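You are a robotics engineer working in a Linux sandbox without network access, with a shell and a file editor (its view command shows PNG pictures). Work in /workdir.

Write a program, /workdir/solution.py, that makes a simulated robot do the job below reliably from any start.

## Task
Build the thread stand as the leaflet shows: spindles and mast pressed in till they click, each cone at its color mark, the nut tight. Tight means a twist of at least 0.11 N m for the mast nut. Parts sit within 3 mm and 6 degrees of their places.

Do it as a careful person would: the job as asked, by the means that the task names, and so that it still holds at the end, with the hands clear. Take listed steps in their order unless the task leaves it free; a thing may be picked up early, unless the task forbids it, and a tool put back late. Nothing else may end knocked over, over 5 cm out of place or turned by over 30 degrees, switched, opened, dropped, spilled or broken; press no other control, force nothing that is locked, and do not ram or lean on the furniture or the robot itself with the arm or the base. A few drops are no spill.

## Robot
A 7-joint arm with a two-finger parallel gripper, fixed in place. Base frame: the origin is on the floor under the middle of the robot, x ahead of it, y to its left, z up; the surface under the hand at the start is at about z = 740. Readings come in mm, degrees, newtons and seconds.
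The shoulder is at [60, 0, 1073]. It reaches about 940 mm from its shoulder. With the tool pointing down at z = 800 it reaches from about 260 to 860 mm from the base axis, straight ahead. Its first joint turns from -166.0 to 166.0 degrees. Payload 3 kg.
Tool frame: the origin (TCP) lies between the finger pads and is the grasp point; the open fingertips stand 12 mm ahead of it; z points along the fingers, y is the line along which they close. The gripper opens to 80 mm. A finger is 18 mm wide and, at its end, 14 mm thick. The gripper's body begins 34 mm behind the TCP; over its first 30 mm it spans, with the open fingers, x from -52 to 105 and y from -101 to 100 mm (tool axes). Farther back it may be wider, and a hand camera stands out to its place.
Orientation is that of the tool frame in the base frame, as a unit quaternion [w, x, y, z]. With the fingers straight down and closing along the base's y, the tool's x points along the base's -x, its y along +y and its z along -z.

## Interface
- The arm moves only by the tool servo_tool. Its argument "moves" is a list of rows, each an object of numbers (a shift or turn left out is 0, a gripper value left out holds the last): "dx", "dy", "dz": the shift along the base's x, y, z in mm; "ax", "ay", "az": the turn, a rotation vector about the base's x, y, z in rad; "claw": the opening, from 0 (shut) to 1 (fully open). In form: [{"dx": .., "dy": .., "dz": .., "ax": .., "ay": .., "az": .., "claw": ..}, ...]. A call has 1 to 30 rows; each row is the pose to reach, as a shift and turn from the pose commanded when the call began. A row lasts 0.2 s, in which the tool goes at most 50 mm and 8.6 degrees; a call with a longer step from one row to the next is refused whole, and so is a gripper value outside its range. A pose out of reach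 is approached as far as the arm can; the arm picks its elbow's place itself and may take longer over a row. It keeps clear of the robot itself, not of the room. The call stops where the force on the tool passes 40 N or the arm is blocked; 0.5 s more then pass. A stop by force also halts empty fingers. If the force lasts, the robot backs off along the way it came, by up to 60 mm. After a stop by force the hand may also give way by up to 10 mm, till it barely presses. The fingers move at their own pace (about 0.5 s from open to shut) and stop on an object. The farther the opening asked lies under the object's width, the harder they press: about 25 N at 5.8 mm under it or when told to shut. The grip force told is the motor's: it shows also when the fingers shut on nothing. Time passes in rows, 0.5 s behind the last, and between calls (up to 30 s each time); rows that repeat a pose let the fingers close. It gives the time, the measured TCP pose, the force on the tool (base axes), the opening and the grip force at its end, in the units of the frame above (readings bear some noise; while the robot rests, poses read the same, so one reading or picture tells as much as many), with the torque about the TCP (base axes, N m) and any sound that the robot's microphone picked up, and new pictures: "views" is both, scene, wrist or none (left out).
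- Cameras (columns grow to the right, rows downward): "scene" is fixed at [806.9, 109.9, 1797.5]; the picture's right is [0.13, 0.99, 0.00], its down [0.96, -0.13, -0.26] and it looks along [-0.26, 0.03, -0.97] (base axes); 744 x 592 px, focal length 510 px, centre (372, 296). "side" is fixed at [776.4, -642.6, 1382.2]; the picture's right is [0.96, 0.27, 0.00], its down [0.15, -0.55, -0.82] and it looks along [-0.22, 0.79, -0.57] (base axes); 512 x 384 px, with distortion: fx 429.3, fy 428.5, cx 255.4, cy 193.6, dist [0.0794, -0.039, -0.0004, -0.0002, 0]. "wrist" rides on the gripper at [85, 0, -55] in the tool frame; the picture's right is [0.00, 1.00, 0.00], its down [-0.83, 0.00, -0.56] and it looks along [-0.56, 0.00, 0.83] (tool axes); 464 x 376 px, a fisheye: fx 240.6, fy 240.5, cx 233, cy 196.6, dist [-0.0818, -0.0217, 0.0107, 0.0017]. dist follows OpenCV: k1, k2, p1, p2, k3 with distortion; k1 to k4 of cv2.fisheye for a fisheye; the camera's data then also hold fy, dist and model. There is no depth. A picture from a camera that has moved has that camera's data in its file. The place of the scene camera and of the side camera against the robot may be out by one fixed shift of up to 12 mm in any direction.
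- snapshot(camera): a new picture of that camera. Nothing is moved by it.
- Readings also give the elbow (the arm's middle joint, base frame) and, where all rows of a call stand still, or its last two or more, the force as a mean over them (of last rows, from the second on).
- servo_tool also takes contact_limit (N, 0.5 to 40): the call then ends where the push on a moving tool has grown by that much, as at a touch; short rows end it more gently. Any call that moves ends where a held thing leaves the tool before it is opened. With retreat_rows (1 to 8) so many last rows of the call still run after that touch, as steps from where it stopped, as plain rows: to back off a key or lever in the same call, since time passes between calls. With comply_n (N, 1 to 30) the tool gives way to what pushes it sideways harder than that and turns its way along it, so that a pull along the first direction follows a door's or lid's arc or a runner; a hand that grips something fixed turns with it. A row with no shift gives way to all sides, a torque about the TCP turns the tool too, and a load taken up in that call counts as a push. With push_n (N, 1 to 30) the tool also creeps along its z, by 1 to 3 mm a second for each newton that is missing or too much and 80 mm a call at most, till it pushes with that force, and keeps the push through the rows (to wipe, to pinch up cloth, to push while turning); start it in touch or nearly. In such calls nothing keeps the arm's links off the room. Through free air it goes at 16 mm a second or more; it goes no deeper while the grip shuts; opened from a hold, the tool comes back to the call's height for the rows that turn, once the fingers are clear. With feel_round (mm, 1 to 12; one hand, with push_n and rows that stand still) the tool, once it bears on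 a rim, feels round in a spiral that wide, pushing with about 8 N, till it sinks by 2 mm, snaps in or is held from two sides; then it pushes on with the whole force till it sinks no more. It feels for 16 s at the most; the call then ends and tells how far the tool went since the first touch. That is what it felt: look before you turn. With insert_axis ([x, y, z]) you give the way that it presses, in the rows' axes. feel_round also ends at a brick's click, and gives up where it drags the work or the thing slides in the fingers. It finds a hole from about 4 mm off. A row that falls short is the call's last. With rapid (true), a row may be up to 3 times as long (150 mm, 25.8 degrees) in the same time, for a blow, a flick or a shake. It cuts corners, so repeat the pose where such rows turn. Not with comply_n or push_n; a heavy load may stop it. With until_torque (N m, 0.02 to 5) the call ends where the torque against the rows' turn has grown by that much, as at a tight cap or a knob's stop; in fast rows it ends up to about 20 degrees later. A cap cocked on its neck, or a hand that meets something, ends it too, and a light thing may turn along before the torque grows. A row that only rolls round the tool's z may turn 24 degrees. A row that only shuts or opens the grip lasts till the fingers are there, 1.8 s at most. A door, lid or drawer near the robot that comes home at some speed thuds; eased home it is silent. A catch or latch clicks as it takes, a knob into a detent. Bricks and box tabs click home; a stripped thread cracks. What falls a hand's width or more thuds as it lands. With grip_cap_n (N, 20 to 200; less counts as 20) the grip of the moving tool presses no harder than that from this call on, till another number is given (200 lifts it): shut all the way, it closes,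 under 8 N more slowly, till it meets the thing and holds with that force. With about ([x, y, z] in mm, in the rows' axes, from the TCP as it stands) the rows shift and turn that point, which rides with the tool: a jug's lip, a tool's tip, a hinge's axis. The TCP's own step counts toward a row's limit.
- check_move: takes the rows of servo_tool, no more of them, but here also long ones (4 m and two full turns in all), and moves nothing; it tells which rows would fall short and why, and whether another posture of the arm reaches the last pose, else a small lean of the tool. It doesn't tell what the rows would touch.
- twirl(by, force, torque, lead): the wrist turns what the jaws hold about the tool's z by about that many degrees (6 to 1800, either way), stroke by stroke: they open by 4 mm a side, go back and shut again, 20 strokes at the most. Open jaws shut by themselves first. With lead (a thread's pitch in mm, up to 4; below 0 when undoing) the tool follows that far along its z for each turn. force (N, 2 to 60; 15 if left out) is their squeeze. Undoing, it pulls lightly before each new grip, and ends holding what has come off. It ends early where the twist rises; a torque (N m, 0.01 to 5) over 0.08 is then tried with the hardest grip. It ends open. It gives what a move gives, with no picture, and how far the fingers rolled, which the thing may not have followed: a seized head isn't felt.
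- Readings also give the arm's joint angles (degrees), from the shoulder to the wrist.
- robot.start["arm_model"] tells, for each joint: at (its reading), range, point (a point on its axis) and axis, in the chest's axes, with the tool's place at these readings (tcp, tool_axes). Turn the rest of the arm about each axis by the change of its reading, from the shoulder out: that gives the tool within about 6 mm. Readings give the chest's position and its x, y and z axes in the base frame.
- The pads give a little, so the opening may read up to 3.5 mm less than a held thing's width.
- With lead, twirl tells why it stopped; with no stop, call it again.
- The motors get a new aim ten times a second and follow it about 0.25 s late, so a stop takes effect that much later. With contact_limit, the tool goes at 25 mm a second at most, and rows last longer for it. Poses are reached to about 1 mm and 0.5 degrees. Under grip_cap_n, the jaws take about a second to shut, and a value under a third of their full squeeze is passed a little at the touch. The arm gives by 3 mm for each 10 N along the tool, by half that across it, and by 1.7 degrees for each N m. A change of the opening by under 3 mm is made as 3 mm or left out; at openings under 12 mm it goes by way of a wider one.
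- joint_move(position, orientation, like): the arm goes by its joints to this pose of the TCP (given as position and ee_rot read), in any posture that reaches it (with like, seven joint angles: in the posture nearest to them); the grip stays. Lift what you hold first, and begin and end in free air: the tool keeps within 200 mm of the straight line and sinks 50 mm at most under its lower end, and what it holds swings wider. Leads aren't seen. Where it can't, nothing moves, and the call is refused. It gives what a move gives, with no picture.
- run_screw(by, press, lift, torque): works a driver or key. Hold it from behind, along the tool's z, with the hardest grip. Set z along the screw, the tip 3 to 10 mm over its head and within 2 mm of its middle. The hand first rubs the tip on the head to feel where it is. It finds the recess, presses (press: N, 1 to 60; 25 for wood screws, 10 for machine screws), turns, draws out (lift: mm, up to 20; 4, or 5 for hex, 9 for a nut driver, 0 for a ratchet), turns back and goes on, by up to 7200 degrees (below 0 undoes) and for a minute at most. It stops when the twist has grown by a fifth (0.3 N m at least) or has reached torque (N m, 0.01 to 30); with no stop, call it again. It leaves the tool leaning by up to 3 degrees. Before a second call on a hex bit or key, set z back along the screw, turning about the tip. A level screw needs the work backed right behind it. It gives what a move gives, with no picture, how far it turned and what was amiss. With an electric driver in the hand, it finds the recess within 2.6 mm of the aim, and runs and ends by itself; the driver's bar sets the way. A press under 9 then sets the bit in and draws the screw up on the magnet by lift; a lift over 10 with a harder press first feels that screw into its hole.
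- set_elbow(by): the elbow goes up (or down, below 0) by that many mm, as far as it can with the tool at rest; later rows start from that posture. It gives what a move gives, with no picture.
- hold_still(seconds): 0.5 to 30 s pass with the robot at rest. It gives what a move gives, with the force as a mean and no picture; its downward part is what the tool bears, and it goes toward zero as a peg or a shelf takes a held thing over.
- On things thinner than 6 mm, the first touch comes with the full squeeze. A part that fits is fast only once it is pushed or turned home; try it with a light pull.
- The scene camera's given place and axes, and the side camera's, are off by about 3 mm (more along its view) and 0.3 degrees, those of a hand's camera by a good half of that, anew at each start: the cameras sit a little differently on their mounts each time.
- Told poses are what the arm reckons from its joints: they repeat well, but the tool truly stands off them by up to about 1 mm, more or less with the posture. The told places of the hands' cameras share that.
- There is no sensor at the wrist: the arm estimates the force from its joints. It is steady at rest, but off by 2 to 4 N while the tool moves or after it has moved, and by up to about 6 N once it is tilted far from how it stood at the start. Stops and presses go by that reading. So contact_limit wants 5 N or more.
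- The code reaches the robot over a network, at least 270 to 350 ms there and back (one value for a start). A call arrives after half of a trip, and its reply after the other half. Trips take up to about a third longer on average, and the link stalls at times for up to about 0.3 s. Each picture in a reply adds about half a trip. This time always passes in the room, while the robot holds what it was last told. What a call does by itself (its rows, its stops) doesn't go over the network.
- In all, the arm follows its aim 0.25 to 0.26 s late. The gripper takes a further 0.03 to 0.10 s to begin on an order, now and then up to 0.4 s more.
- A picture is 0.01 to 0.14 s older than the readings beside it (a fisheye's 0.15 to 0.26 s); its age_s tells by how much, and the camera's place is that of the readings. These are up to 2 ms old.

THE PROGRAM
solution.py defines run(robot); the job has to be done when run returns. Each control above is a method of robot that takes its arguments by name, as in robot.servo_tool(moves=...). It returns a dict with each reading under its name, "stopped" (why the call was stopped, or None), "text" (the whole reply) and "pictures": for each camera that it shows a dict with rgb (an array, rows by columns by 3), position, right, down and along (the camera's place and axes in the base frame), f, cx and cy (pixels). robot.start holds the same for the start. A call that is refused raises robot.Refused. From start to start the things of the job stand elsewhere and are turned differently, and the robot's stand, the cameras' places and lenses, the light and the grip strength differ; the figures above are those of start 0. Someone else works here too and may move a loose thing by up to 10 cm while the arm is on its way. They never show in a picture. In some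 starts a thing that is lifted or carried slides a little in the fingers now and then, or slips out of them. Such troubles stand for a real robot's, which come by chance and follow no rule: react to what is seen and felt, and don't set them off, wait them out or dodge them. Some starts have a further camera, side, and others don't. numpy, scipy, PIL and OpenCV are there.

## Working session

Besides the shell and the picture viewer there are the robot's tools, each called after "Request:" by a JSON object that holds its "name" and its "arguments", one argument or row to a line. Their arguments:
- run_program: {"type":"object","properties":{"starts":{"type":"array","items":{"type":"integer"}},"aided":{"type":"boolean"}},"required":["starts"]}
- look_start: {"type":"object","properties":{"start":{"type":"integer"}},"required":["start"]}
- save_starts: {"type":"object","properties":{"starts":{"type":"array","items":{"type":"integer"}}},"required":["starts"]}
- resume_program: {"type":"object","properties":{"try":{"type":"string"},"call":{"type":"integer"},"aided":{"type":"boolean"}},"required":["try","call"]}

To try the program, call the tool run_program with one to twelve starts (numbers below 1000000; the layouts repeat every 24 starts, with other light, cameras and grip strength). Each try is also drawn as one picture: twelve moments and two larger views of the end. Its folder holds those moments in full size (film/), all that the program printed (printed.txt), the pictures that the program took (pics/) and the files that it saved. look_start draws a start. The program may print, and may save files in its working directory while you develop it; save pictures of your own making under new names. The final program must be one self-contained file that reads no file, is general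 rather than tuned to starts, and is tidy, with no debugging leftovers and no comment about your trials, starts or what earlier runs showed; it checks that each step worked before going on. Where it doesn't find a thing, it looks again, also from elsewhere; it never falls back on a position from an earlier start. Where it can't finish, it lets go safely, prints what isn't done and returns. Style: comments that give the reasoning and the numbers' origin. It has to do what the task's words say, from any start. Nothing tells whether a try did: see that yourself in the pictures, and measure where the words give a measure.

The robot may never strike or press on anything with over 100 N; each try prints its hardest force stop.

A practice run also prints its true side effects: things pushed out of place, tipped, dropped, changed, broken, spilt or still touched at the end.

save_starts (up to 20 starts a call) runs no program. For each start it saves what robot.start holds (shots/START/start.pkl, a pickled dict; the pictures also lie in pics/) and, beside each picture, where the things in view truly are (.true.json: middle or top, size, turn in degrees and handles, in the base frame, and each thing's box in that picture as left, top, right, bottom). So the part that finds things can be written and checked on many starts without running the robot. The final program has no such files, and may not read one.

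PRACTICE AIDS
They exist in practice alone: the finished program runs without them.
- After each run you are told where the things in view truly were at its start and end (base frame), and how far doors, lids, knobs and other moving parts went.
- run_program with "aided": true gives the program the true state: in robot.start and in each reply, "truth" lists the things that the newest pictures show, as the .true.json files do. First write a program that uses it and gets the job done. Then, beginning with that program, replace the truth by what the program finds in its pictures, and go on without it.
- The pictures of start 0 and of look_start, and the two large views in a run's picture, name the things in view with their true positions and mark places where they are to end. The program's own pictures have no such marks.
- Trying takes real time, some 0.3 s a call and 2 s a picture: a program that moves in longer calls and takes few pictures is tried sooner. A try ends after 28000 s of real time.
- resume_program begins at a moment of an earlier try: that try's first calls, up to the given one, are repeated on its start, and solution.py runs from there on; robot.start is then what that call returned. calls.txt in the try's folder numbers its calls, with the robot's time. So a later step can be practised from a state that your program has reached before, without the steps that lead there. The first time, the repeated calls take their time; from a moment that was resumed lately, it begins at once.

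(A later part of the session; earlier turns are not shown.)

Request:
{"name": "run_program", "arguments": {
  "starts": [96,97,98,99,100,101,102,103,104,105,106,107],
  "aided": true
}}

```text
start 96: the program ran to its end; ended at 1057 s after 599 calls; force stops 1, the hardest at 48 N; side effects: none; picture: runs/014_start96/film.png
truly, at the start (base frame, mm): foam pad middle [370.0, 483.0, 753.0], turned -49.0 degrees; cone holder middle [379.0, 215.0, 768.0], turned 179.0 degrees; yellow thread cone middle [806.0, -137.0, 802.0], turned -66.0 degrees; foam pad middle [467.0, 351.0, 753.0], turned 126.0 degrees; cone holder middle [283.0, 195.0, 754.0], turned -44.0 degrees; green thread cone middle [800.0, 72.0, 802.0], turned -45.0 degrees; foam pad middle [272.0, 445.0, 753.0], turned -148.0 degrees; cone holder middle [439.0, 132.0, 768.0], turned 9.0 degrees; red thread cone middle [726.0, -2.0, 802.0], turned -45.0 degrees; foam pad middle [339.0, 378.0, 753.0], turned -155.0 degrees; cone holder middle [613.0, 12.0, 768.0], turned -10.0 degrees; blue thread cone middle [923.0, 51.0, 802.0], turned 125.0 degrees; thread guide bar middle [673.0, 277.0, 765.0], turned -45.0 degrees; spindle middle [394.0, 542.0, 794.0], turned -45.0 degrees; spindle middle [422.0, 514.0, 794.0], turned -45.0 degrees; spindle middle [450.0, 486.0, 794.0], turned -45.0 degrees
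truly, at the end (base frame, mm): foam pad middle [663.0, 108.0, 775.0], turned -108.0 degrees; cone holder middle [557.0, 214.0, 799.0], turned 164.0 degrees; yellow thread cone middle [504.0, 267.0, 833.0], turned -22.0 degrees; foam pad middle [609.0, 161.0, 775.0], turned 126.0 degrees; cone holder middle [663.0, 108.0, 799.0], turned -51.0 degrees; green thread cone middle [556.0, 214.0, 833.0], turned 0.0 degrees; foam pad middle [503.0, 267.0, 775.0], turned 150.0 degrees; cone holder middle [503.0, 267.0, 799.0], turned -8.0 degrees; red thread cone middle [609.0, 162.0, 833.0], turned -29.0 degrees; foam pad middle [556.0, 215.0, 775.0], turned -170.0 degrees; cone holder middle [610.0, 161.0, 799.0], turned -23.0 degrees; blue thread cone middle [663.0, 109.0, 833.0], turned -159.0 degrees; thread guide bar middle [617.0, 220.0, 975.0], turned -45.0 degrees; spindle middle [557.0, 214.0, 800.0], turned -88.0 degrees; spindle middle [610.0, 161.0, 800.0], turned -88.0 degrees; spindle middle [504.0, 267.0, 800.0], turned -74.0 degrees
guide bar: it isn't where it was last seen
The thread stand is built.
calls 599 time 1057 real 3079

start 97: the program ran to its end; ended at 235 s after 138 calls; force stops 0; side effects: none; picture: runs/014_start97/film.png
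truly, at the start (base frame, mm): foam pad middle [34.0, 619.0, 751.0], turned 0.0 degrees; cone holder middle [407.0, 235.0, 754.0], turned -159.0 degrees; yellow thread cone middle [771.0, 344.0, 802.0], turned -24.0 degrees; foam pad middle [128.0, 507.0, 753.0], turned 100.0 degrees; cone holder middle [619.0, 269.0, 763.0], turned -27.0 degrees; green thread cone middle [615.0, 517.0, 802.0], turned 0.0 degrees; foam pad middle [35.0, 339.0, 753.0], turned 109.0 degrees; cone holder middle [312.0, 306.0, 768.0], turned 77.0 degrees; red thread cone middle [615.0, 412.0, 802.0], turned 0.0 degrees; foam pad middle [156.0, 387.0, 753.0], turned 39.0 degrees; cone holder middle [547.0, 318.0, 768.0], turned 34.0 degrees; blue thread cone middle [775.0, 545.0, 802.0], turned -118.0 degrees; thread guide bar middle [380.0, 572.0, 765.0], turned 0.0 degrees; spindle middle [-5.0, 562.0, 794.0], turned 0.0 degrees; spindle middle [35.0, 562.0, 794.0], turned 0.0 degrees; spindle middle [75.0, 562.0, 794.0], turned 0.0 degrees
truly, at the end (base frame, mm): foam pad middle [34.0, 619.0, 751.0], turned 0.0 degrees; cone holder middle [407.0, 235.0, 754.0], turned -159.0 degrees; yellow thread cone middle [771.0, 344.0, 802.0], turned -24.0 degrees; foam pad middle [128.0, 507.0, 753.0], turned 100.0 degrees; cone holder middle [619.0, 269.0, 763.0], turned -27.0 degrees; green thread cone middle [615.0, 517.0, 802.0], turned 0.0 degrees; foam pad middle [35.0, 339.0, 753.0], turned 109.0 degrees; cone holder middle [312.0, 306.0, 768.0], turned 77.0 degrees; red thread cone middle [615.0, 412.0, 802.0], turned 0.0 degrees; foam pad middle [156.0, 387.0, 753.0], turned 39.0 degrees; cone holder middle [547.0, 318.0, 768.0], turned 34.0 degrees; blue thread cone middle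 [775.0, 545.0, 802.0], turned -118.0 degrees; thread guide bar middle [-123.0, 503.0, 744.0], turned -90.0 degrees; spindle middle [268.0, 445.0, 800.0], turned -31.0 degrees; spindle middle [343.0, 445.0, 800.0], turned -32.0 degrees; spindle middle [76.0, 562.0, 794.0], turned -7.0 degrees
spindle: it slipped out of the fingers
new
    try: r = old(self, *a, **k)
             ~~~^^^^^^^^^^^^^^^
  File "solution.py", line 1258, in note_parts
    space.things += discover(views, kind, area, space.floors[2:] + space.covers(), count)
                    ~~~~~~~~^^^^^^^^^^^^^^^^^^^^^^^^^^^^^^^^^^^^^^^^^^^^^^^^^^^^^^^^^^^^^
  File "solution.py", line 771, in discover
    places = list(islice(likely_places(views, kind, area), 60))
  File "solution.py", line 745, in likely_places
    sign = view.has_colour(kind.colour, plan.points)
  File "solution.py", line 206, in has_colour
    hue, width, (s_low, s_high), (v_low, v_high) = COLOURS[colour]
                                                   ~~~~~~~^^^^^^^^
KeyError: None

calls 138 time 234 real 470

start 98: the program ran to its end; ended at 1024 s after 593 calls; force stops 2, the hardest at 40 N; side effects: none; picture: runs/014_start98/film.png
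truly, at the start (base frame, mm): foam pad middle [291.0, 610.0, 753.0], turned -45.0 degrees; cone holder middle [328.0, 341.0, 768.0], turned -68.0 degrees; yellow thread cone middle [745.0, 62.0, 802.0], turned 164.0 degrees; foam pad middle [379.0, 516.0, 753.0], turned 96.0 degrees; cone holder middle [212.0, 479.0, 768.0], turned -73.0 degrees; green thread cone middle [730.0, 214.0, 802.0], turned -45.0 degrees; foam pad middle [138.0, 536.0, 753.0], turned 101.0 degrees; cone holder middle [332.0, 220.0, 754.0], turned 139.0 degrees; red thread cone middle [655.0, 139.0, 802.0], turned -45.0 degrees; foam pad middle [278.0, 411.0, 753.0], turned -104.0 degrees; cone holder middle [585.0, 115.0, 768.0], turned 10.0 degrees; blue thread cone middle [858.0, 129.0, 802.0], turned 15.0 degrees; thread guide bar middle [602.0, 419.0, 765.0], turned -45.0 degrees; spindle middle [323.0, 684.0, 794.0], turned -45.0 degrees; spindle middle [351.0, 655.0, 794.0], turned -45.0 degrees; spindle middle [380.0, 627.0, 794.0], turned -45.0 degrees
truly, at the end (base frame, mm): foam pad middle [486.0, 355.0, 775.0], turned -29.0 degrees; cone holder middle [487.0, 355.0, 799.0], turned -6.0 degrees; yellow thread cone middle [433.0, 409.0, 833.0], turned -151.0 degrees; foam pad middle [539.0, 302.0, 775.0], turned 126.0 degrees; cone holder middle [433.0, 408.0, 799.0], turned -105.0 degrees; green thread cone middle [486.0, 356.0, 833.0], turned -14.0 degrees; foam pad middle [593.0, 249.0, 775.0], turned 53.0 degrees; cone holder middle [592.0, 250.0, 799.0], turned 66.0 degrees; red thread cone middle [539.0, 303.0, 833.0], turned -30.0 degrees; foam pad middle [433.0, 408.0, 775.0], turned -119.0 degrees; cone holder middle [540.0, 303.0, 799.0], turned 55.0 degrees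; blue thread cone middle [592.0, 251.0, 833.0], turned 31.0 degrees; thread guide bar middle [545.0, 362.0, 975.0], turned -45.0 degrees; spindle middle [433.0, 408.0, 800.0], turned -61.0 degrees; spindle middle [539.0, 302.0, 800.0], turned -77.0 degrees; spindle middle [486.0, 355.0, 800.0], turned -76.0 degrees
foam pad: it slipped out of the fingers
cone holder: it isn't where it was last seen
The thread stand is built.
calls 593 time 1023 real 2993

start 99: the program ran to its end; ended at 970 s after 560 calls; force stops 0; side effects: none; picture: runs/014_start99/film.png
truly, at the start (base frame, mm): foam pad middle [316.0, 358.0, 753.0], turned 144.0 degrees; cone holder middle [435.0, 118.0, 768.0], turned 120.0 degrees; yellow thread cone middle [848.0, -98.0, 802.0], turned -176.0 degrees; foam pad middle [424.0, 431.0, 753.0], turned -36.0 degrees; cone holder middle [513.0, -35.0, 754.0], turned -42.0 degrees; green thread cone middle [800.0, 72.0, 802.0], turned -45.0 degrees; foam pad middle [217.0, 404.0, 753.0], turned 116.0 degrees; cone holder middle [288.0, 264.0, 768.0], turned 178.0 degrees; red thread cone middle [726.0, -2.0, 802.0], turned -45.0 degrees; foam pad middle [404.0, 325.0, 753.0], turned 74.0 degrees; cone holder middle [579.0, 57.0, 768.0], turned -7.0 degrees; blue thread cone middle [922.0, -1.0, 802.0], turned 24.0 degrees; thread guide bar middle [673.0, 277.0, 765.0], turned -45.0 degrees; spindle middle [394.0, 542.0, 794.0], turned -45.0 degrees; spindle middle [422.0, 514.0, 794.0], turned -45.0 degrees; spindle middle [450.0, 486.0, 794.0], turned -45.0 degrees
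truly, at the end (base frame, mm): foam pad middle [557.0, 214.0, 775.0], turned 123.0 degrees; cone holder middle [503.0, 267.0, 799.0], turned 136.0 degrees; yellow thread cone middle [504.0, 267.0, 833.0], turned -145.0 degrees; foam pad middle [610.0, 160.0, 775.0], turned -79.0 degrees; cone holder middle [663.0, 108.0, 799.0], turned -125.0 degrees; green thread cone middle [557.0, 214.0, 833.0], turned 0.0 degrees; foam pad middle [663.0, 107.0, 775.0], turned 87.0 degrees; cone holder middle [556.0, 214.0, 799.0], turned 178.0 degrees; red thread cone middle [609.0, 162.0, 833.0], turned -30.0 degrees; foam pad middle [504.0, 266.0, 775.0], turned 52.0 degrees; cone holder middle [610.0, 161.0, 799.0], turned 8.0 degrees; blue thread cone middle [663.0, 109.0, 833.0], turned 99.0 degrees; thread guide bar middle [617.0, 220.0, 975.0], turned -45.0 degrees; spindle middle [557.0, 214.0, 800.0], turned -88.0 degrees; spindle middle [610.0, 161.0, 800.0], turned -89.0 degrees; spindle middle [504.0, 267.0, 800.0], turned -74.0 degrees
The thread stand is built.
calls 560 time 970 real 2873

start 100: the program ran to its end; ended at 944 s after 539 calls; force stops 1, the hardest at 42 N; side effects: none; picture: runs/014_start100/film.png
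truly, at the start (base frame, mm): foam pad middle [292.0, 342.0, 753.0], turned 52.0 degrees; cone holder middle [503.0, 132.0, 768.0], turned -145.0 degrees; yellow thread cone middle [879.0, -66.0, 802.0], turned 79.0 degrees; foam pad middle [504.0, 391.0, 753.0], turned 61.0 degrees; cone holder middle [362.0, 269.0, 768.0], turned -147.0 degrees; green thread cone middle [836.0, 107.0, 802.0], turned -45.0 degrees; foam pad middle [359.0, 410.0, 753.0], turned 21.0 degrees; cone holder middle [406.0, 228.0, 768.0], turned 20.0 degrees; red thread cone middle [762.0, 33.0, 802.0], turned -45.0 degrees; foam pad middle [457.0, 481.0, 753.0], turned -114.0 degrees; cone holder middle [627.0, 32.0, 768.0], turned -94.0 degrees; blue thread cone middle [924.0, 5.0, 802.0], turned -125.0 degrees; thread guide bar middle [709.0, 313.0, 765.0], turned -45.0 degrees; spindle middle [429.0, 578.0, 794.0], turned -45.0 degrees; spindle middle [458.0, 549.0, 794.0], turned -45.0 degrees; spindle middle [486.0, 521.0, 794.0], turned -45.0 degrees
truly, at the end (base frame, mm): foam pad middle [539.0, 303.0, 775.0], turned -4.0 degrees; cone holder middle [593.0, 249.0, 799.0], turned -146.0 degrees; yellow thread cone middle [540.0, 303.0, 833.0], turned 110.0 degrees; foam pad middle [645.0, 196.0, 775.0], turned 55.0 degrees; cone holder middle [698.0, 143.0, 799.0], turned -178.0 degrees; green thread cone middle [592.0, 249.0, 833.0], turned -73.0 degrees; foam pad middle [592.0, 249.0, 775.0], turned -12.0 degrees; cone holder middle [645.0, 196.0, 799.0], turned 21.0 degrees; red thread cone middle [645.0, 197.0, 833.0], turned 57.0 degrees; foam pad middle [699.0, 142.0, 775.0], turned -159.0 degrees; cone holder middle [539.0, 302.0, 799.0], turned -95.0 degrees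; blue thread cone middle [699.0, 144.0, 833.0], turned -51.0 degrees; thread guide bar middle [652.0, 255.0, 975.0], turned 135.0 degrees; spindle middle [592.0, 249.0, 800.0], turned -74.0 degrees; spindle middle [645.0, 196.0, 800.0], turned -88.0 degrees; spindle middle [539.0, 302.0, 800.0], turned -74.0 degrees
foam pad: it slipped out of the fingers
foam pad: it slipped out of the fingers
The thread stand is built.
calls 539 time 944 real 2924

start 101: the program ran to its end; ended at 987 s after 573 calls; force stops 0; side effects: none; picture: runs/014_start101/film.png
truly, at the start (base frame, mm): foam pad middle [351.0, 426.0, 753.0], turned 173.0 degrees; cone holder middle [435.0, -27.0, 754.0], turned 145.0 degrees; yellow thread cone middle [823.0, -204.0, 802.0], turned -175.0 degrees; foam pad middle [509.0, 436.0, 751.0], turned -120.0 degrees; cone holder middle [310.0, 140.0, 759.0], turned -33.0 degrees; green thread cone middle [800.0, 1.0, 802.0], turned -45.0 degrees; foam pad middle [295.0, 309.0, 753.0], turned 5.0 degrees; cone holder middle [265.0, 189.0, 759.0], turned 91.0 degrees; red thread cone middle [726.0, -73.0, 802.0], turned -45.0 degrees; foam pad middle [371.0, 189.0, 753.0], turned 97.0 degrees; cone holder middle [578.0, -37.0, 768.0], turned -45.0 degrees; blue thread cone middle [928.0, -68.0, 802.0], turned -177.0 degrees; thread guide bar middle [673.0, 206.0, 765.0], turned -45.0 degrees; spindle middle [394.0, 472.0, 794.0], turned -45.0 degrees; spindle middle [422.0, 443.0, 794.0], turned -45.0 degrees; spindle middle [450.0, 415.0, 794.0], turned -45.0 degrees
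truly, at the end (base frame, mm): foam pad middle [610.0, 90.0, 775.0], turned 108.0 degrees; cone holder middle [663.0, 37.0, 799.0], turned -39.0 degrees; yellow thread cone middle [505.0, 194.0, 833.0], turned -145.0 degrees; foam pad middle [663.0, 37.0, 775.0], turned -157.0 degrees; cone holder middle [610.0, 91.0, 799.0], turned -40.0 degrees; green thread cone middle [557.0, 143.0, 833.0], turned 16.0 degrees; foam pad middle [504.0, 196.0, 775.0], turned -12.0 degrees; cone holder middle [557.0, 144.0, 799.0], turned 77.0 degrees; red thread cone middle [610.0, 90.0, 833.0], turned -30.0 degrees; foam pad middle [556.0, 142.0, 775.0], turned 135.0 degrees; cone holder middle [504.0, 196.0, 799.0], turned -26.0 degrees; blue thread cone middle [663.0, 36.0, 833.0], turned -117.0 degrees; thread guide bar middle [616.0, 148.0, 975.0], turned -45.0 degrees; spindle middle [557.0, 143.0, 800.0], turned -89.0 degrees; spindle middle [504.0, 196.0, 800.0], turned -74.0 degrees; spindle middle [610.0, 90.0, 800.0], turned -76.0 degrees
cone holder: it isn't where it was last seen
The thread stand is built.
calls 573 time 987 real 2851

start 102: the program ran to its end; ended at 1016 s after 587 calls; force stops 0; side effects: none; picture: runs/014_start102/film.png
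truly, at the start (base frame, mm): foam pad middle [22.0, 529.0, 753.0], turned 124.0 degrees; cone holder middle [94.0, 470.0, 763.0], turned 125.0 degrees; yellow thread cone middle [674.0, 542.0, 802.0], turned 28.0 degrees; foam pad middle [-14.0, 628.0, 753.0], turned -129.0 degrees; cone holder middle [160.0, 436.0, 754.0], turned 14.0 degrees; green thread cone middle [515.0, 717.0, 802.0], turned 0.0 degrees; foam pad middle [-131.0, 651.0, 753.0], turned -75.0 degrees; cone holder middle [383.0, 499.0, 768.0], turned -72.0 degrees; red thread cone middle [515.0, 612.0, 802.0], turned 0.0 degrees; foam pad middle [67.0, 618.0, 753.0], turned 95.0 degrees; cone holder middle [451.0, 551.0, 768.0], turned 12.0 degrees; blue thread cone middle [647.0, 654.0, 802.0], turned 165.0 degrees; thread guide bar middle [280.0, 772.0, 765.0], turned 0.0 degrees; spindle middle [-105.0, 762.0, 794.0], turned 0.0 degrees; spindle middle [-65.0, 762.0, 794.0], turned 0.0 degrees; spindle middle [-25.0, 762.0, 794.0], turned 0.0 degrees
truly, at the end (base frame, mm): foam pad middle [168.0, 645.0, 775.0], turned 108.0 degrees; cone holder middle [318.0, 645.0, 799.0], turned 118.0 degrees; yellow thread cone middle [167.0, 646.0, 833.0], turned 74.0 degrees; foam pad middle [243.0, 645.0, 775.0], turned -145.0 degrees; cone holder middle [393.0, 645.0, 799.0], turned 173.0 degrees; green thread cone middle [242.0, 645.0, 833.0], turned 137.0 degrees; foam pad middle [392.0, 645.0, 775.0], turned -116.0 degrees; cone holder middle [168.0, 646.0, 799.0], turned -56.0 degrees; red thread cone middle [317.0, 645.0, 833.0], turned 15.0 degrees; foam pad middle [319.0, 645.0, 775.0], turned 79.0 degrees; cone holder middle [243.0, 645.0, 799.0], turned -5.0 degrees; blue thread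 cone middle [394.0, 644.0, 833.0], turned -133.0 degrees; thread guide bar middle [281.0, 692.0, 975.0], turned 180.0 degrees; spindle middle [318.0, 645.0, 800.0], turned -43.0 degrees; spindle middle [243.0, 645.0, 800.0], turned -28.0 degrees; spindle middle [168.0, 645.0, 800.0], turned -14.0 degrees
guide bar: it slipped out of the fingers
The thread stand is built.
calls 587 time 1016 real 3012

start 103: the program ran to its end; ended at 264 s after 159 calls; force stops 0; side effects: none; picture: runs/014_start103/film.png
truly, at the start (base frame, mm): foam pad middle [34.0, 670.0, 750.0], turned 70.0 degrees; cone holder middle [106.0, 354.0, 768.0], turned -40.0 degrees; yellow thread cone middle [715.0, 462.0, 802.0], turned 0.0 degrees; foam pad middle [136.0, 540.0, 753.0], turned -33.0 degrees; cone holder middle [538.0, 343.0, 768.0], turned 83.0 degrees; green thread cone middle [615.0, 567.0, 802.0], turned 0.0 degrees; foam pad middle [29.0, 416.0, 753.0], turned 142.0 degrees; cone holder middle [291.0, 318.0, 763.0], turned 26.0 degrees; red thread cone middle [615.0, 462.0, 802.0], turned 0.0 degrees; foam pad middle [316.0, 397.0, 753.0], turned 77.0 degrees; cone holder middle [706.0, 379.0, 768.0], turned 60.0 degrees; blue thread cone middle [744.0, 578.0, 802.0], turned -121.0 degrees; thread guide bar middle [380.0, 622.0, 765.0], turned 0.0 degrees; spindle middle [-5.0, 612.0, 794.0], turned 0.0 degrees; spindle middle [35.0, 612.0, 794.0], turned 0.0 degrees; spindle middle [75.0, 612.0, 794.0], turned 0.0 degrees
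truly, at the end (base frame, mm): foam pad middle [34.0, 670.0, 750.0], turned 71.0 degrees; cone holder middle [106.0, 354.0, 768.0], turned -40.0 degrees; yellow thread cone middle [715.0, 462.0, 802.0], turned 0.0 degrees; foam pad middle [136.0, 540.0, 753.0], turned -33.0 degrees; cone holder middle [538.0, 343.0, 768.0], turned 83.0 degrees; green thread cone middle [615.0, 567.0, 802.0], turned 0.0 degrees; foam pad middle [29.0, 416.0, 753.0], turned 142.0 degrees; cone holder middle [291.0, 318.0, 763.0], turned 26.0 degrees; red thread cone middle [615.0, 462.0, 802.0], turned 0.0 degrees; foam pad middle [316.0, 397.0, 753.0], turned 77.0 degrees; cone holder middle [706.0, 379.0, 768.0], turned 60.0 degrees; blue thread cone middle [744.0, 578.0, 802.0], turned -121.0 degrees; thread guide bar middle [-121.0, 474.0, 744.0], turned -90.0 degrees; spindle middle [268.0, 495.0, 800.0], turned -31.0 degrees; spindle middle [343.0, 495.0, 800.0], turned -32.0 degrees; spindle middle [418.0, 495.0, 800.0], turned -31.0 degrees
spindle: it slipped out of the fingers
new
    try: r = old(self, *a, **k)
             ~~~^^^^^^^^^^^^^^^
  File "solution.py", line 1258, in note_parts
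    space.things += discover(views, kind, area, space.floors[2:] + space.covers(), count)
                    ~~~~~~~~^^^^^^^^^^^^^^^^^^^^^^^^^^^^^^^^^^^^^^^^^^^^^^^^^^^^^^^^^^^^^
  File "solution.py", line 771, in discover
    places = list(islice(likely_places(views, kind, area), 60))
  File "solution.py", line 745, in likely_places
    sign = view.has_colour(kind.colour, plan.points)
  File "solution.py", line 206, in has_colour
    hue, width, (s_low, s_high), (v_low, v_high) = COLOURS[colour]
                                                   ~~~~~~~^^^^^^^^
KeyError: None

calls 159 time 264 real 541

start 104: the program ran to its end; ended at 169 s after 116 calls; force stops 0; side effects: none; picture: runs/014_start104/film.png
truly, at the start (base frame, mm): foam pad middle [233.0, 590.0, 753.0], turned -69.0 degrees; cone holder middle [285.0, 356.0, 768.0], turned -155.0 degrees; yellow thread cone middle [769.0, 111.0, 802.0], turned -136.0 degrees; foam pad middle [310.0, 508.0, 753.0], turned -16.0 degrees; cone holder middle [171.0, 502.0, 768.0], turned 30.0 degrees; green thread cone middle [730.0, 214.0, 802.0], turned -45.0 degrees; foam pad middle [183.0, 410.0, 750.0], turned -14.0 degrees; cone holder middle [404.0, 274.0, 768.0], turned -50.0 degrees; red thread cone middle [655.0, 139.0, 802.0], turned -45.0 degrees; foam pad middle [237.0, 477.0, 753.0], turned 46.0 degrees; cone holder middle [550.0, 106.0, 768.0], turned 146.0 degrees; blue thread cone middle [856.0, 185.0, 802.0], turned -174.0 degrees; thread guide bar middle [602.0, 419.0, 765.0], turned -45.0 degrees; spindle middle [323.0, 684.0, 794.0], turned -45.0 degrees; spindle middle [351.0, 655.0, 794.0], turned -45.0 degrees; spindle middle [380.0, 627.0, 794.0],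 turned -45.0 degrees
truly, at the end (base frame, mm): foam pad middle [233.0, 590.0, 753.0], turned -69.0 degrees; cone holder middle [285.0, 356.0, 768.0], turned -155.0 degrees; yellow thread cone middle [769.0, 111.0, 802.0], turned -136.0 degrees; foam pad middle [310.0, 508.0, 753.0], turned -16.0 degrees; cone holder middle [171.0, 502.0, 768.0], turned 30.0 degrees; green thread cone middle [730.0, 214.0, 802.0], turned -45.0 degrees; foam pad middle [183.0, 410.0, 750.0], turned -14.0 degrees; cone holder middle [404.0, 274.0, 768.0], turned -50.0 degrees; red thread cone middle [655.0, 139.0, 802.0], turned -45.0 degrees; foam pad middle [237.0, 477.0, 753.0], turned 46.0 degrees; cone holder middle [550.0, 106.0, 768.0], turned 146.0 degrees; blue thread cone middle [856.0, 185.0, 802.0], turned -174.0 degrees; thread guide bar middle [116.0, 639.0, 744.0], turned 45.0 degrees; spindle middle [324.0, 684.0, 794.0], turned -48.0 degrees; spindle middle [351.0, 655.0, 794.0], turned -45.0 degrees; spindle middle [380.0, 627.0, 794.0], turned -45.0 degrees
guide bar: it slipped out of the fingers
spindle: it slipped out of the fingers
new
    try: r = old(self, *a, **k)
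             ~~~^^^^^^^^^^^^^^^
  File "solution.py", line 1258, in note_parts
    space.things += discover(views, kind, area, space.floors[2:] + space.covers(), count)
                    ~~~~~~~~^^^^^^^^^^^^^^^^^^^^^^^^^^^^^^^^^^^^^^^^^^^^^^^^^^^^^^^^^^^^^
  File "solution.py", line 771, in discover
    places = list(islice(likely_places(views, kind, area), 60))
  File "solution.py", line 745, in likely_places
    sign = view.has_colour(kind.colour, plan.points)
  File "solution.py", line 206, in has_colour
    hue, width, (s_low, s_high), (v_low, v_high) = COLOURS[colour]
                                                   ~~~~~~~^^^^^^^^
KeyError: None

calls 116 time 168 real 290

start 105: the program ran to its end; ended at 990 s after 559 calls; force stops 0; side effects: none; picture: runs/014_start105/film.png
truly, at the start (base frame, mm): foam pad middle [332.0, 470.0, 753.0], turned 129.0 degrees; cone holder middle [319.0, 211.0, 768.0], turned 87.0 degrees; yellow thread cone middle [754.0, -169.0, 802.0], turned 81.0 degrees; foam pad middle [386.0, 269.0, 753.0], turned 125.0 degrees; cone holder middle [613.0, -156.0, 764.0], turned 39.0 degrees; green thread cone middle [765.0, 37.0, 802.0], turned -45.0 degrees; foam pad middle [353.0, 118.0, 753.0], turned -39.0 degrees; cone holder middle [417.0, 31.0, 759.0], turned -88.0 degrees; red thread cone middle [691.0, -38.0, 802.0], turned -45.0 degrees; foam pad middle [359.0, 346.0, 753.0], turned -150.0 degrees; cone holder middle [557.0, -11.0, 768.0], turned -70.0 degrees; blue thread cone middle [851.0, -75.0, 802.0], turned 141.0 degrees; thread guide bar middle [638.0, 242.0, 765.0], turned -45.0 degrees; spindle middle [359.0, 507.0, 794.0], turned -45.0 degrees; spindle middle [387.0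, 479.0, 794.0], turned -45.0 degrees; spindle middle [415.0, 450.0, 794.0], turned -45.0 degrees
truly, at the end (base frame, mm): foam pad middle [521.0, 177.0, 775.0], turned 82.0 degrees; cone holder middle [469.0, 232.0, 799.0], turned 66.0 degrees; yellow thread cone middle [469.0, 233.0, 833.0], turned 127.0 degrees; foam pad middle [574.0, 125.0, 775.0], turned 107.0 degrees; cone holder middle [627.0, 72.0, 799.0], turned 22.0 degrees; green thread cone middle [522.0, 179.0, 833.0], turned 0.0 degrees; foam pad middle [627.0, 72.0, 775.0], turned -114.0 degrees; cone holder middle [522.0, 179.0, 799.0], turned -67.0 degrees; red thread cone middle [575.0, 126.0, 833.0], turned -30.0 degrees; foam pad middle [468.0, 231.0, 775.0], turned 166.0 degrees; cone holder middle [574.0, 126.0, 799.0], turned -68.0 degrees; blue thread cone middle [627.0, 73.0, 833.0], turned 157.0 degrees; thread guide bar middle [581.0, 184.0, 975.0], turned -45.0 degrees; spindle middle [521.0, 178.0, 800.0], turned -89.0 degrees; spindle middle [574.0, 125.0, 800.0], turned -91.0 degrees; spindle middle [468.0, 231.0, 800.0], turned -74.0 degrees
nut: the fingers closed to 0 mm
The thread stand is built.
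calls 559 time 990 real 2982

start 106: the program ran to its end; ended at 144 s after 89 calls; force stops 0; side effects: none; picture: runs/014_start106/film.png
truly, at the start (base frame, mm): foam pad middle [56.0, 517.0, 753.0], turned -91.0 degrees; cone holder middle [201.0, 268.0, 759.0], turned -111.0 degrees; yellow thread cone middle [743.0, 393.0, 802.0], turned -131.0 degrees; foam pad middle [117.0, 444.0, 753.0], turned -15.0 degrees; cone holder middle [105.0, 269.0, 763.0], turned 108.0 degrees; green thread cone middle [615.0, 517.0, 802.0], turned 0.0 degrees; foam pad middle [19.0, 317.0, 753.0], turned -146.0 degrees; cone holder middle [654.0, 311.0, 768.0], turned -40.0 degrees; red thread cone middle [615.0, 412.0, 802.0], turned 0.0 degrees; foam pad middle [132.0, 346.0, 753.0], turned -111.0 degrees; cone holder middle [442.0, 349.0, 768.0], turned -72.0 degrees; blue thread cone middle [760.0, 523.0, 802.0], turned 96.0 degrees; thread guide bar middle [380.0, 572.0, 765.0], turned 0.0 degrees; spindle middle [-5.0, 562.0, 794.0], turned 0.0 degrees; spindle middle [35.0, 562.0, 794.0], turned 0.0 degrees; spindle middle [75.0, 562.0, 794.0], turned 0.0 degrees
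truly, at the end (base frame, mm): foam pad middle [56.0, 517.0, 753.0], turned -91.0 degrees; cone holder middle [201.0, 268.0, 759.0], turned -111.0 degrees; yellow thread cone middle [743.0, 393.0, 802.0], turned -131.0 degrees; foam pad middle [117.0, 444.0, 753.0], turned -15.0 degrees; cone holder middle [105.0, 269.0, 763.0], turned 109.0 degrees; green thread cone middle [615.0, 517.0, 802.0], turned 0.0 degrees; foam pad middle [19.0, 317.0, 753.0], turned -146.0 degrees; cone holder middle [654.0, 311.0, 768.0], turned -40.0 degrees; red thread cone middle [615.0, 412.0, 802.0], turned 0.0 degrees; foam pad middle [132.0, 346.0, 753.0], turned -111.0 degrees; cone holder middle [442.0, 349.0, 768.0], turned -72.0 degrees; blue thread cone middle [760.0, 523.0, 802.0], turned 96.0 degrees; thread guide bar middle [-122.0, 504.0, 744.0], turned -89.0 degrees; spindle middle [-5.0, 562.0, 794.0], turned -5.0 degrees; spindle middle [35.0, 562.0, 794.0], turned 0.0 degrees; spindle middle [75.0, 562.0, 794.0], turned 0.0 degrees
spindle: it slipped out of the fingers
new
    try: r = old(self, *a, **k)
             ~~~^^^^^^^^^^^^^^^
  File "solution.py", line 1258, in note_parts
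    space.things += discover(views, kind, area, space.floors[2:] + space.covers(), count)
                    ~~~~~~~~^^^^^^^^^^^^^^^^^^^^^^^^^^^^^^^^^^^^^^^^^^^^^^^^^^^^^^^^^^^^^
  File "solution.py", line 771, in discover
    places = list(islice(likely_places(views, kind, area), 60))
  File "solution.py", line 745, in likely_places
    sign = view.has_colour(kind.colour, plan.points)
  File "solution.py", line 206, in has_colour
    hue, width, (s_low, s_high), (v_low, v_high) = COLOURS[colour]
                                                   ~~~~~~~^^^^^^^^
KeyError: None

calls 89 time 143 real 277

start 107: the program ran to its end; ended at 1013 s after 553 calls; force stops 0; side effects: none; picture: runs/014_start107/film.png
truly, at the start (base frame, mm): foam pad middle [7.0, 530.0, 753.0], turned -99.0 degrees; cone holder middle [52.0, 321.0, 763.0], turned -150.0 degrees; yellow thread cone middle [756.0, 397.0, 802.0], turned 4.0 degrees; foam pad middle [162.0, 540.0, 753.0], turned -49.0 degrees; cone holder middle [258.0, 317.0, 763.0], turned 32.0 degrees; green thread cone middle [615.0, 567.0, 802.0], turned 0.0 degrees; foam pad middle [48.0, 669.0, 751.0], turned -21.0 degrees; cone holder middle [548.0, 316.0, 763.0], turned 98.0 degrees; red thread cone middle [615.0, 462.0, 802.0], turned 0.0 degrees; foam pad middle [147.0, 400.0, 753.0], turned -101.0 degrees; cone holder middle [446.0, 401.0, 768.0], turned -160.0 degrees; blue thread cone middle [733.0, 546.0, 802.0], turned 39.0 degrees; thread guide bar middle [380.0, 622.0, 765.0], turned 0.0 degrees; spindle middle [-5.0, 612.0, 794.0], turned 0.0 degrees; spindle middle [35.0, 612.0, 794.0], turned 0.0 degrees; spindle middle [75.0, 612.0, 794.0], turned 0.0 degrees
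truly, at the end (base frame, mm): foam pad middle [342.0, 495.0, 775.0], turned -135.0 degrees; cone holder middle [492.0, 495.0, 799.0], turned 141.0 degrees; yellow thread cone middle [268.0, 495.0, 833.0], turned 35.0 degrees; foam pad middle [418.0, 495.0, 775.0], turned -138.0 degrees; cone holder middle [342.0, 495.0, 799.0], turned 30.0 degrees; green thread cone middle [342.0, 495.0, 833.0], turned 45.0 degrees; foam pad middle [493.0, 495.0, 775.0], turned -62.0 degrees; cone holder middle [417.0, 495.0, 799.0], turned 112.0 degrees; red thread cone middle [417.0, 496.0, 833.0], turned 15.0 degrees; foam pad middle [268.0, 494.0, 775.0], turned -102.0 degrees; cone holder middle [268.0, 495.0, 799.0], turned -176.0 degrees; blue thread cone middle [492.0, 496.0, 833.0], turned 129.0 degrees; thread guide bar middle [380.0, 541.0, 975.0], turned -180.0 degrees; spindle middle [268.0, 494.0, 800.0], turned -31.0 degrees; spindle middle [343.0, 494.0, 800.0], turned -31.0 degrees; spindle middle [418.0, 495.0, 800.0], turned -31.0 degrees
foam pad: it isn't where it was last seen
The thread stand is built.
calls 553 time 1013 real 3006
```

```bash
cd /workdir; for s in 97 103 104 106; do echo "== $s"; grep -v Traceback runs/014_start$s/log.txt | grep -E "^\[" | tail -8 | cut -c1-230; done
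```

```text
== 97
[111 t200] BUILT spindle 
[117 t207] look_at spindle [-305.3  -10.4  794.6] T0.3/113 L 0.61 was [ 0.5 -0.2 -0. ] true-est [ 0.9 -0.  -0.6] T0
[121 t211] look_again spindle [-305.3  -10.4  794.6] T0.3/117 L 0.61 was [ 0. -0. -0.] true-est [ 1.  -0.  -0.6] T0
[125 t216]     servo_tool {'contact_limit': 7} z 829.2 F [2.1 1.2 1.4] op 25.9 []
[127 t219] TOOK spindle head 150 lean 0 slant 0 op 7.8 27.7 load [ 0.1 -0.   0.2]
[129 t222]     servo_tool {} z 956.3 F [ 1.4  0.3 -0.3] op 0.0 ['stopped in row 4: the held thing left the tool']
[129 t222] bring FAILED Slipped it slipped out of the fingers spindle [  37.5 -127.   800.5] T0.0/0
[129 t222] build_in FAILED Slipped it slipped out of the fingers spindle [  37.5 -127.   800.5] T0.0/0
== 103
[133 t228] BUILT spindle 
[138 t234] look_at spindle [-265.3  -10.8  794.5] T0.3/63 L 0.74 was [0.3 0.  0. ] 
[142 t238] look_again spindle [-265.4  -10.3  794.5] T0.3/33 L 0.68 was [ 0.1 -0.5 -0. ] 
[146 t244]     servo_tool {'contact_limit': 7} z 828.4 F [-1.3  0.4  2.6] op 26.0 []
[148 t247] TOOK spindle head 150 lean 10 slant -10 op 7.8 33.9 load [-0.1 -0.  -0.4]
[150 t251]     servo_tool {} z 994.2 F [-2.6 -0.5  2.5] op 0.0 ['heard: thud', 'stopped in row 13: the held thing left the tool']
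[150 t251] bring FAILED Slipped it slipped out of the fingers spindle [ 112.5 -127.   800.5] T0.0/0
[150 t251] build_in FAILED Slipped it slipped out of the fingers spindle [ 112.5 -127.   800.5] T0.0/0
== 104
[87 t131] TOOK guide bar head 87 lean 0 slant 0 op 20.9 41.2 load [0.5 0.  7.9]
[90 t136]     servo_tool {'contact_limit': 5} z 753.4 F [1.  0.3 1. ] op 20.9 []
[92 t139] SET DOWN guide bar [-499.7 -190.   744.1] T0.1/125 yaw 89.9 head 90 lean 0
[97 t145] look_at spindle [-385.2  -10.9  794.5] T0.3/126 L 0.51 was [ 0.1 -0.3 -0. ] true-est [-0.7 -0.4 -0.5] T0
[101 t148] look_again spindle [-385.3  -10.8  794.5] T0.2/132 L 0.73 was [ 0.  -0.1  0. ] true-est [-0.6 -0.4 -0.5] T0
[105 t153]     servo_tool {'contact_limit': 7} z 829.4 F [1.4 0.4 1.2] op 26.0 []
[107 t156]     servo_tool {} z 858.6 F [ 0.5  0.  -0.9] op 0.0 ['stopped in row 4: the held thing left the tool']
[107 t156] take FAILED Slipped it slipped out of the fingers spindle [-385.1  -11.1  794.5] T0.2/154
== 106
[60 t101] TOOK guide bar head 180 lean 16 slant 0 op 21.9 29.9 load [0.3 0.  3.9]
[63 t110]     servo_tool {'contact_limit': 5} z 752.2 F [ 1.2  0.4 -0.5] op 21.9 []
[65 t114] SET DOWN guide bar [-500.   -69.6  744.3] T0.1/57 yaw -89.7 head 90 lean 0
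[70 t120] look_at spindle [-385.3  -10.9  794.5] T0.2/-103 L 0.58 was [0.4 0.1 0. ] true-est [ 0.9  0.4 -0.5] T0
[74 t123] look_again spindle [-385.4  -10.8  794.5] T0.2/-73 L 0.67 was [ 0.1 -0.1 -0. ] true-est [ 1.   0.3 -0.5] T0
[78 t128]     servo_tool {'contact_limit': 7} z 829.3 F [-1.6  1.  -0.1] op 26.0 []
[80 t131]     servo_tool {} z 858.6 F [-1.6 -0.8  0. ] op 0.0 ['stopped in row 4: the held thing left the tool']
[80 t131] take FAILED Slipped it slipped out of the fingers spindle [-384.9  -10.8  794.5] T0.1/45
```

```bash
cd /workdir && for s in 96 98 100; do echo "== $s"; grep -E "FAILED|left the|thud|force on the tool|passed|stopped" runs/014_start$s/log.txt | grep -v "touch" | cut -c1-250; done; for s in 101 102 105 107; do echo "== $s"; grep -E "FAILED|left the|thud" runs/014_start$s/log.txt | cut -c1-250; done
```

```text
== 96
[531 t806]     servo_tool {} z 954.7 F [-1.5 -2.6  0.8] op 23.9 ['stops so far: 1, the hardest at 48 N', 'stopped in row 2: the force on the tool passed its limit at 48 N (the readings are from after the stop)']
[541 t819] look_again FAILED Lost it isn't where it was last seen guide bar [-497.6 -190.5  744.5] T0.3/86 yaw 90.1
[541 t819] take FAILED Lost it isn't where it was last seen guide bar [-500.2 -190.2  744.1] T0.0/-64 yaw 90.2
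[596 t1049]     twirl {'by': 720, 'force': 15, 'torque': 0.15, 'lead': 1.0} z 999.0 F [-0.5 -0.4  0.6] op 37.8 ['stops so far: 1, the hardest at 48 N', 'fingers rolled: 2.0', 'stopped: the twist at the wrist rose to the torque asked for']
== 98
[197 t295]     servo_tool {} z 764.3 F [-0.9  1.1  0.4] op 40.2 ['stopped in row 1: the held thing left the tool']
[197 t295] take FAILED Slipped it slipped out of the fingers foam pad [-354.9  -85.4  752.9] T0.0/111
[244 t362]     servo_tool {} z 761.5 F [0.8 0.8 0.2] op 38.4 ['stopped in row 2: the held thing left the tool']
[287 t432] look_again FAILED Lost it isn't where it was last seen cone holder [-138.8 -249.1  768.2] T0.0/-30
[287 t432] take FAILED Lost it isn't where it was last seen cone holder [-138.6 -249.   767.8] T0.0/-76
[353 t520]     servo_tool {'contact_limit': 7} z 752.8 F [-0.2 -0.6  2.1] op 45.8 ['stops so far: 1, the hardest at 40 N', 'stopped in row 8: the force on the tool passed its limit at 40 N (the readings are from after the stop)']
[542 t792]     servo_tool {} z 955.4 F [ 1.5 -0.3  2. ] op 24.0 ['stops so far: 2, the hardest at 40 N', 'stopped in row 2: the force on the tool passed its limit at 40 N (the readings are from after the stop)']
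[590 t1016]     twirl {'by': 720, 'force': 15, 'torque': 0.15, 'lead': 1.0} z 999.6 F [ 0.4 -1.9  1.3] op 37.8 ['stops so far: 2, the hardest at 40 N', 'fingers rolled: 11.0', 'stopped: the twist at the wrist rose to the torque asked for']
== 100
[173 t264]     servo_tool {} z 764.4 F [-0.8 -1.2 -1.6] op 34.0 ['stopped in row 1: the held thing left the tool']
[173 t264] take FAILED Slipped it slipped out of the fingers foam pad [-315.  -274.1  753.1] T0.0/165
[202 t311]     servo_tool {} z 765.1 F [ 0.4  0.4 -0.9] op 38.6 ['stopped in row 1: the held thing left the tool']
[202 t311] take FAILED Slipped it slipped out of the fingers foam pad [-316.  -178.1  753.2] T0.0/137
[489 t730]     servo_tool {} z 954.7 F [ 0.  -0.6  0.6] op 23.9 ['stops so far: 1, the hardest at 42 N', 'stopped in row 2: the force on the tool passed its limit at 42 N (the readings are from after the stop)']
[536 t938]     twirl {'by': 720, 'force': 15, 'torque': 0.15, 'lead': 1.0} z 998.1 F [-0.1 -0.8 -0.7] op 38.0 ['stops so far: 1, the hardest at 42 N', 'fingers rolled: 677.0', 'stopped: the twist at the wrist rose to the torque asked for']
== 101
[283 t432] look_again FAILED Lost it isn't where it was last seen cone holder [-210.1 -303.4  763.4] T1.8/-128
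[283 t432] take FAILED Lost it isn't where it was last seen cone holder [-210.4 -303.4  759. ] T0.0/58
== 102
[528 t778]     servo_tool {} z 1012.8 F [-3.2  0.3 -0.2] op 0.0 ['heard: thud', 'stopped in row 18: the held thing left the tool']
[528 t778] bring FAILED Slipped it slipped out of the fingers guide bar [  0. -81. 975.] T0.0/0 yaw 0.0 upper mast [  0.  -81.  921.2] T0.0/0
[528 t778] build_in FAILED Slipped it slipped out of the fingers guide bar [  0. -81. 975.] T0.0/0 yaw 0.0 upper mast [  0.  -81.  921.2] T0.0/0
== 105
[526 t801] take FAILED Lost the fingers closed to 0 mm nut [ 255.9 -241.2  756.6] T0.0/54
== 107
[188 t311] look_again FAILED Lost it isn't where it was last seen foam pad [-373.3  -92.2  752.8] T0.0/106
[188 t311] take FAILED Lost it isn't where it was last seen foam pad [-372.9  -91.8  753. ] T0.0/116
```

```bash
cd /workdir && ls runs/014_start96 runs/014_start96/film | head -30; sed -n '/BUILT blue/,$p' runs/014_start96/log.txt | cut -c1-250
```

```text
runs/014_start96:
calls.txt
film
film.png
log.pkl
log.txt
pics
printed.txt
solution.py

runs/014_start96/film:
00_0s.png
01_34s.png
02_61s.png
03_121s.png
04_175s.png
05_249s.png
06_313s.png
07_431s.png
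08_592s.png
09_772s.png
10_859s.png
11_1057s.png
[509 t776] BUILT blue cone 

[514 t782] look_at upper mast [-184.7   -9.9  817.1] T0.3/17 L 0.55 was [-0.2 -0.3  0. ] 
[518 t785] look_again upper mast [-184.8   -9.7  817.2] T0.2/28 L 0.71 was [ 0.1 -0.1 -0.1] 
[522 t791]     servo_tool {'contact_limit': 7} z 856.0 F [-1.3 -1.4  0.8] op 29.3 []
[524 t795] TOOK upper mast head 165 lean 0 slant 0 op 12.1 25.6 load [-0.7 -0.  -0.1]
[527 t798] check_load upper mast L 0.54 -> 0.53 shift [-0.2 -0.2  0.4] foot [ 0.7 -0.5  0.4] turn [0.2 0.5 0.4] 
[528 t801] brought upper mast ('head 150 lean 0', 'goal z', np.float64(960.3), 'short', 0, 'off', array([0.6, 0.2]))
[529 t803]     servo_tool {'contact_limit': 7} z 961.5 F [-1.3 -1.7  7.1] op 12.1 []
[530 t805]     servo_tool {'contact_limit': 28} z 960.3 F [-5.8 -3.1 26.5] op 12.1 ['heard: snap']
[531 t806]     servo_tool {} z 954.7 F [-1.5 -2.6  0.8] op 23.9 ['stops so far: 1, the hardest at 48 N', 'stopped in row 2: the force on the tool passed its limit at 48 N (the readings are from after the stop)']
[532 t808]     servo_tool {} z 999.1 F [-0.7 -0.5 -0.6] op 23.9 ['stops so far: 1, the hardest at 48 N']
[532 t808] BUILT upper mast 

[536 t815]     servo_tool {} z 857.6 F [-1.1 -1.5  0. ] op 23.9 ['stops so far: 1, the hardest at 48 N']
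[537 t815] look_at guide bar [-497.6 -190.5  744.5] T0.3/86 yaw 90.1 L 0.87 was [-2.6  0.3 -0.4] true-est [-0.1  0.7 -0.5] T0
[540 t819]     servo_tool {} z 775.2 F [ 0.  -2.   1.1] op 40.0 ['stops so far: 1, the hardest at 48 N']
[541 t819] look_again FAILED Lost it isn't where it was last seen guide bar [-497.6 -190.5  744.5] T0.3/86 yaw 90.1
[541 t819] take FAILED Lost it isn't where it was last seen guide bar [-500.2 -190.2  744.1] T0.0/-64 yaw 90.2
[542 t822]     servo_tool {} z 814.8 F [-0.7 -2.  -0.9] op 40.0 ['stops so far: 1, the hardest at 48 N']
[544 t825]     servo_tool {} z 943.3 F [ 0.1 -1.9 -0.3] op 40.0 ['stops so far: 1, the hardest at 48 N']
[547 t828]     servo_tool {} z 922.0 F [-0.5 -1.8  1.1] op 40.0 ['stops so far: 1, the hardest at 48 N']
[548 t828] noted ['guide bar [-448.2 -168.5  742.6] T0.1/-97 yaw 89.3']
[552 t835]     servo_tool {} z 856.6 F [-0.1 -1.4  0.6] op 40.0 ['stops so far: 1, the hardest at 48 N']
[553 t835] look_at guide bar [-448.7 -168.8  744.3] T0.2/94 yaw 89.3 L 0.88 was [ 0.5  0.3 -1.7] true-est [-0.3 -0.5 -0.3] T0
[556 t839]     servo_tool {} z 775.0 F [ 0.6 -1.3  0.1] op 40.0 ['stops so far: 1, the hardest at 48 N']
[557 t839] look_again guide bar [-448.7 -168.9  744.4] T0.2/95 yaw 89.3 L 0.84 was [ 0.   0.1 -0.2] true-est [-0.3 -0.4 -0.4] T0
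[560 t842]     servo_tool {} z 774.9 F [ 0.6 -1.3  0.1] op 40.0 ['stops so far: 1, the hardest at 48 N']
[561 t844]     servo_tool {'contact_limit': 7} z 752.4 F [-0.5 -0.2  1.7] op 40.0 ['stops so far: 1, the hardest at 48 N']
[562 t845]     servo_tool {} z 752.5 F [-0.5  0.   1.7] op 21.2 ['stops so far: 1, the hardest at 48 N']
[563 t847]     servo_tool {} z 782.6 F [-0.5 -0.3 -0.9] op 21.2 ['stops so far: 1, the hardest at 48 N']
[563 t847] TOOK guide bar head 89 lean 0 slant 0 op 21.2 26.0 load [0.1 0.  8.1]
[565 t853]     servo_tool {} z 1019.0 F [-1.4 -1.4  0.3] op 21.2 ['stops so far: 1, the hardest at 48 N']
[566 t853] check_load guide bar L 0.83 -> 0.84 shift [ 0.5  0.  -0.4] foot [ 0.5  0.  -0.4] turn [-0.  -0.2 -0.1] true-est [ 0.6  0.8 -0.3] T0
[567 t855]     servo_tool {} z 1003.5 F [ 0.  -1.8  2. ] op 21.2 ['stops so far: 1, the hardest at 48 N']
[567 t855] brought guide bar ('head -0 lean 0', 'goal z', np.float64(982.7), 'short', 0, 'off', array([-0.6,  0. ]))
[568 t857]     servo_tool {'contact_limit': 6} z 983.3 F [-1.3 -0.7  3.6] op 21.2 ['stops so far: 1, the hardest at 48 N']
[569 t859]     servo_tool {} z 982.9 F [-1.   0.   0.4] op 33.1 ['stops so far: 1, the hardest at 48 N']
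[570 t861]     servo_tool {} z 1027.6 F [-1.3 -1.4 -0.7] op 33.1 ['stops so far: 1, the hardest at 48 N']
[571 t861] height_over guide bar 0.0 L 0.83 true-est [-0.   0.5 -0. ] T0
[571 t861] BUILT guide bar 

[575 t868]     servo_tool {} z 838.2 F [-0.7 -1.1  0.7] op 33.1 ['stops so far: 1, the hardest at 48 N']
[576 t868] look_at nut [ 319.  -235.6  757.1] T0.0/101 L 0.96 was [ 0.1 -0.3 -0.7] 
[579 t872]     servo_tool {} z 791.2 F [-0.3 -1.8  2. ] op 43.2 ['stops so far: 1, the hardest at 48 N']
[580 t872] look_again nut [ 319.  -235.6  757. ] T0.0/43 L 0.83 was [-0.   0.   0.1] 
[583 t875]     servo_tool {} z 791.4 F [-0.3 -1.8  2. ] op 43.2 ['stops so far: 1, the hardest at 48 N']
[584 t877]     servo_tool {'contact_limit': 7} z 764.4 F [-1.1 -1.5  0.4] op 43.2 ['stops so far: 1, the hardest at 48 N']
[585 t878]     servo_tool {} z 764.3 F [-1.  -1.4  0.5] op 23.9 ['stops so far: 1, the hardest at 48 N']
[586 t880]     servo_tool {} z 794.7 F [-2.  -1.5 -1. ] op 23.9 ['stops so far: 1, the hardest at 48 N']
[586 t880] TOOK nut head 15 lean 0 slant 0 op 23.9 25.9 load [-0.1 -0.  -0.7]
[588 t888]     servo_tool {} z 1022.5 F [-0.9 -1.8  0.5] op 24.1 ['stops so far: 1, the hardest at 48 N']
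[589 t889]     servo_tool {} z 1022.5 F [-0.9 -1.8  0.6] op 24.1 ['stops so far: 1, the hardest at 48 N']
[590 t889] check_load nut L 0.55 -> 0.56 shift [-0.2 -0.   0. ] foot [ 0.6  0.  -0. ] turn [-0.   2.9  0. ] 
[591 t891]     servo_tool {} z 1007.6 F [-0.4 -0.8  0.9] op 24.1 ['stops so far: 1, the hardest at 48 N']
[591 t891] brought nut ('head -180 lean 3', 'goal z', np.float64(994.3), 'short', 0, 'off', array([-0.5, -0.3]))
[592 t893]     servo_tool {'contact_limit': 6} z 1000.4 F [ 0.2 -0.9  1.6] op 23.9 ['stops so far: 1, the hardest at 48 N', 'stopped in row 5: touch']
[593 t934]     twirl {'by': 720, 'force': 15, 'torque': 0.15, 'lead': 1.0} z 999.9 F [-0.2 -2.6  0.3] op 38.0 ['stops so far: 1, the hardest at 48 N', 'fingers rolled: 720.0']
[594 t983]     twirl {'by': 720, 'force': 15, 'torque': 0.15, 'lead': 1.0} z 1000.2 F [ 0.4 -2.3  0.8] op 37.8 ['stops so far: 1, the hardest at 48 N', 'fingers rolled: 720.0']
[595 t1030]     twirl {'by': 720, 'force': 15, 'torque': 0.15, 'lead': 1.0} z 998.8 F [-0.5 -1.2  1.4] op 37.8 ['stops so far: 1, the hardest at 48 N', 'fingers rolled: 720.0']
[596 t1049]     twirl {'by': 720, 'force': 15, 'torque': 0.15, 'lead': 1.0} z 999.0 F [-0.5 -0.4  0.6] op 37.8 ['stops so far: 1, the hardest at 48 N', 'fingers rolled: 2.0', 'stopped: the twist at the wrist rose to the torque asked for']
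[597 t1051]     servo_tool {} z 999.0 F [-0.4 -0.4  0.6] op 49.9 ['stops so far: 1, the hardest at 48 N']
[598 t1053]     servo_tool {} z 1044.1 F [-1.6 -0.7 -0.4] op 49.9 ['stops so far: 1, the hardest at 48 N']
[598 t1053] BUILT nut 

[599 t1057]     servo_tool {} z 1119.8 F [0.7 0.3 0.4] op 49.9 ['stops so far: 1, the hardest at 48 N']
```

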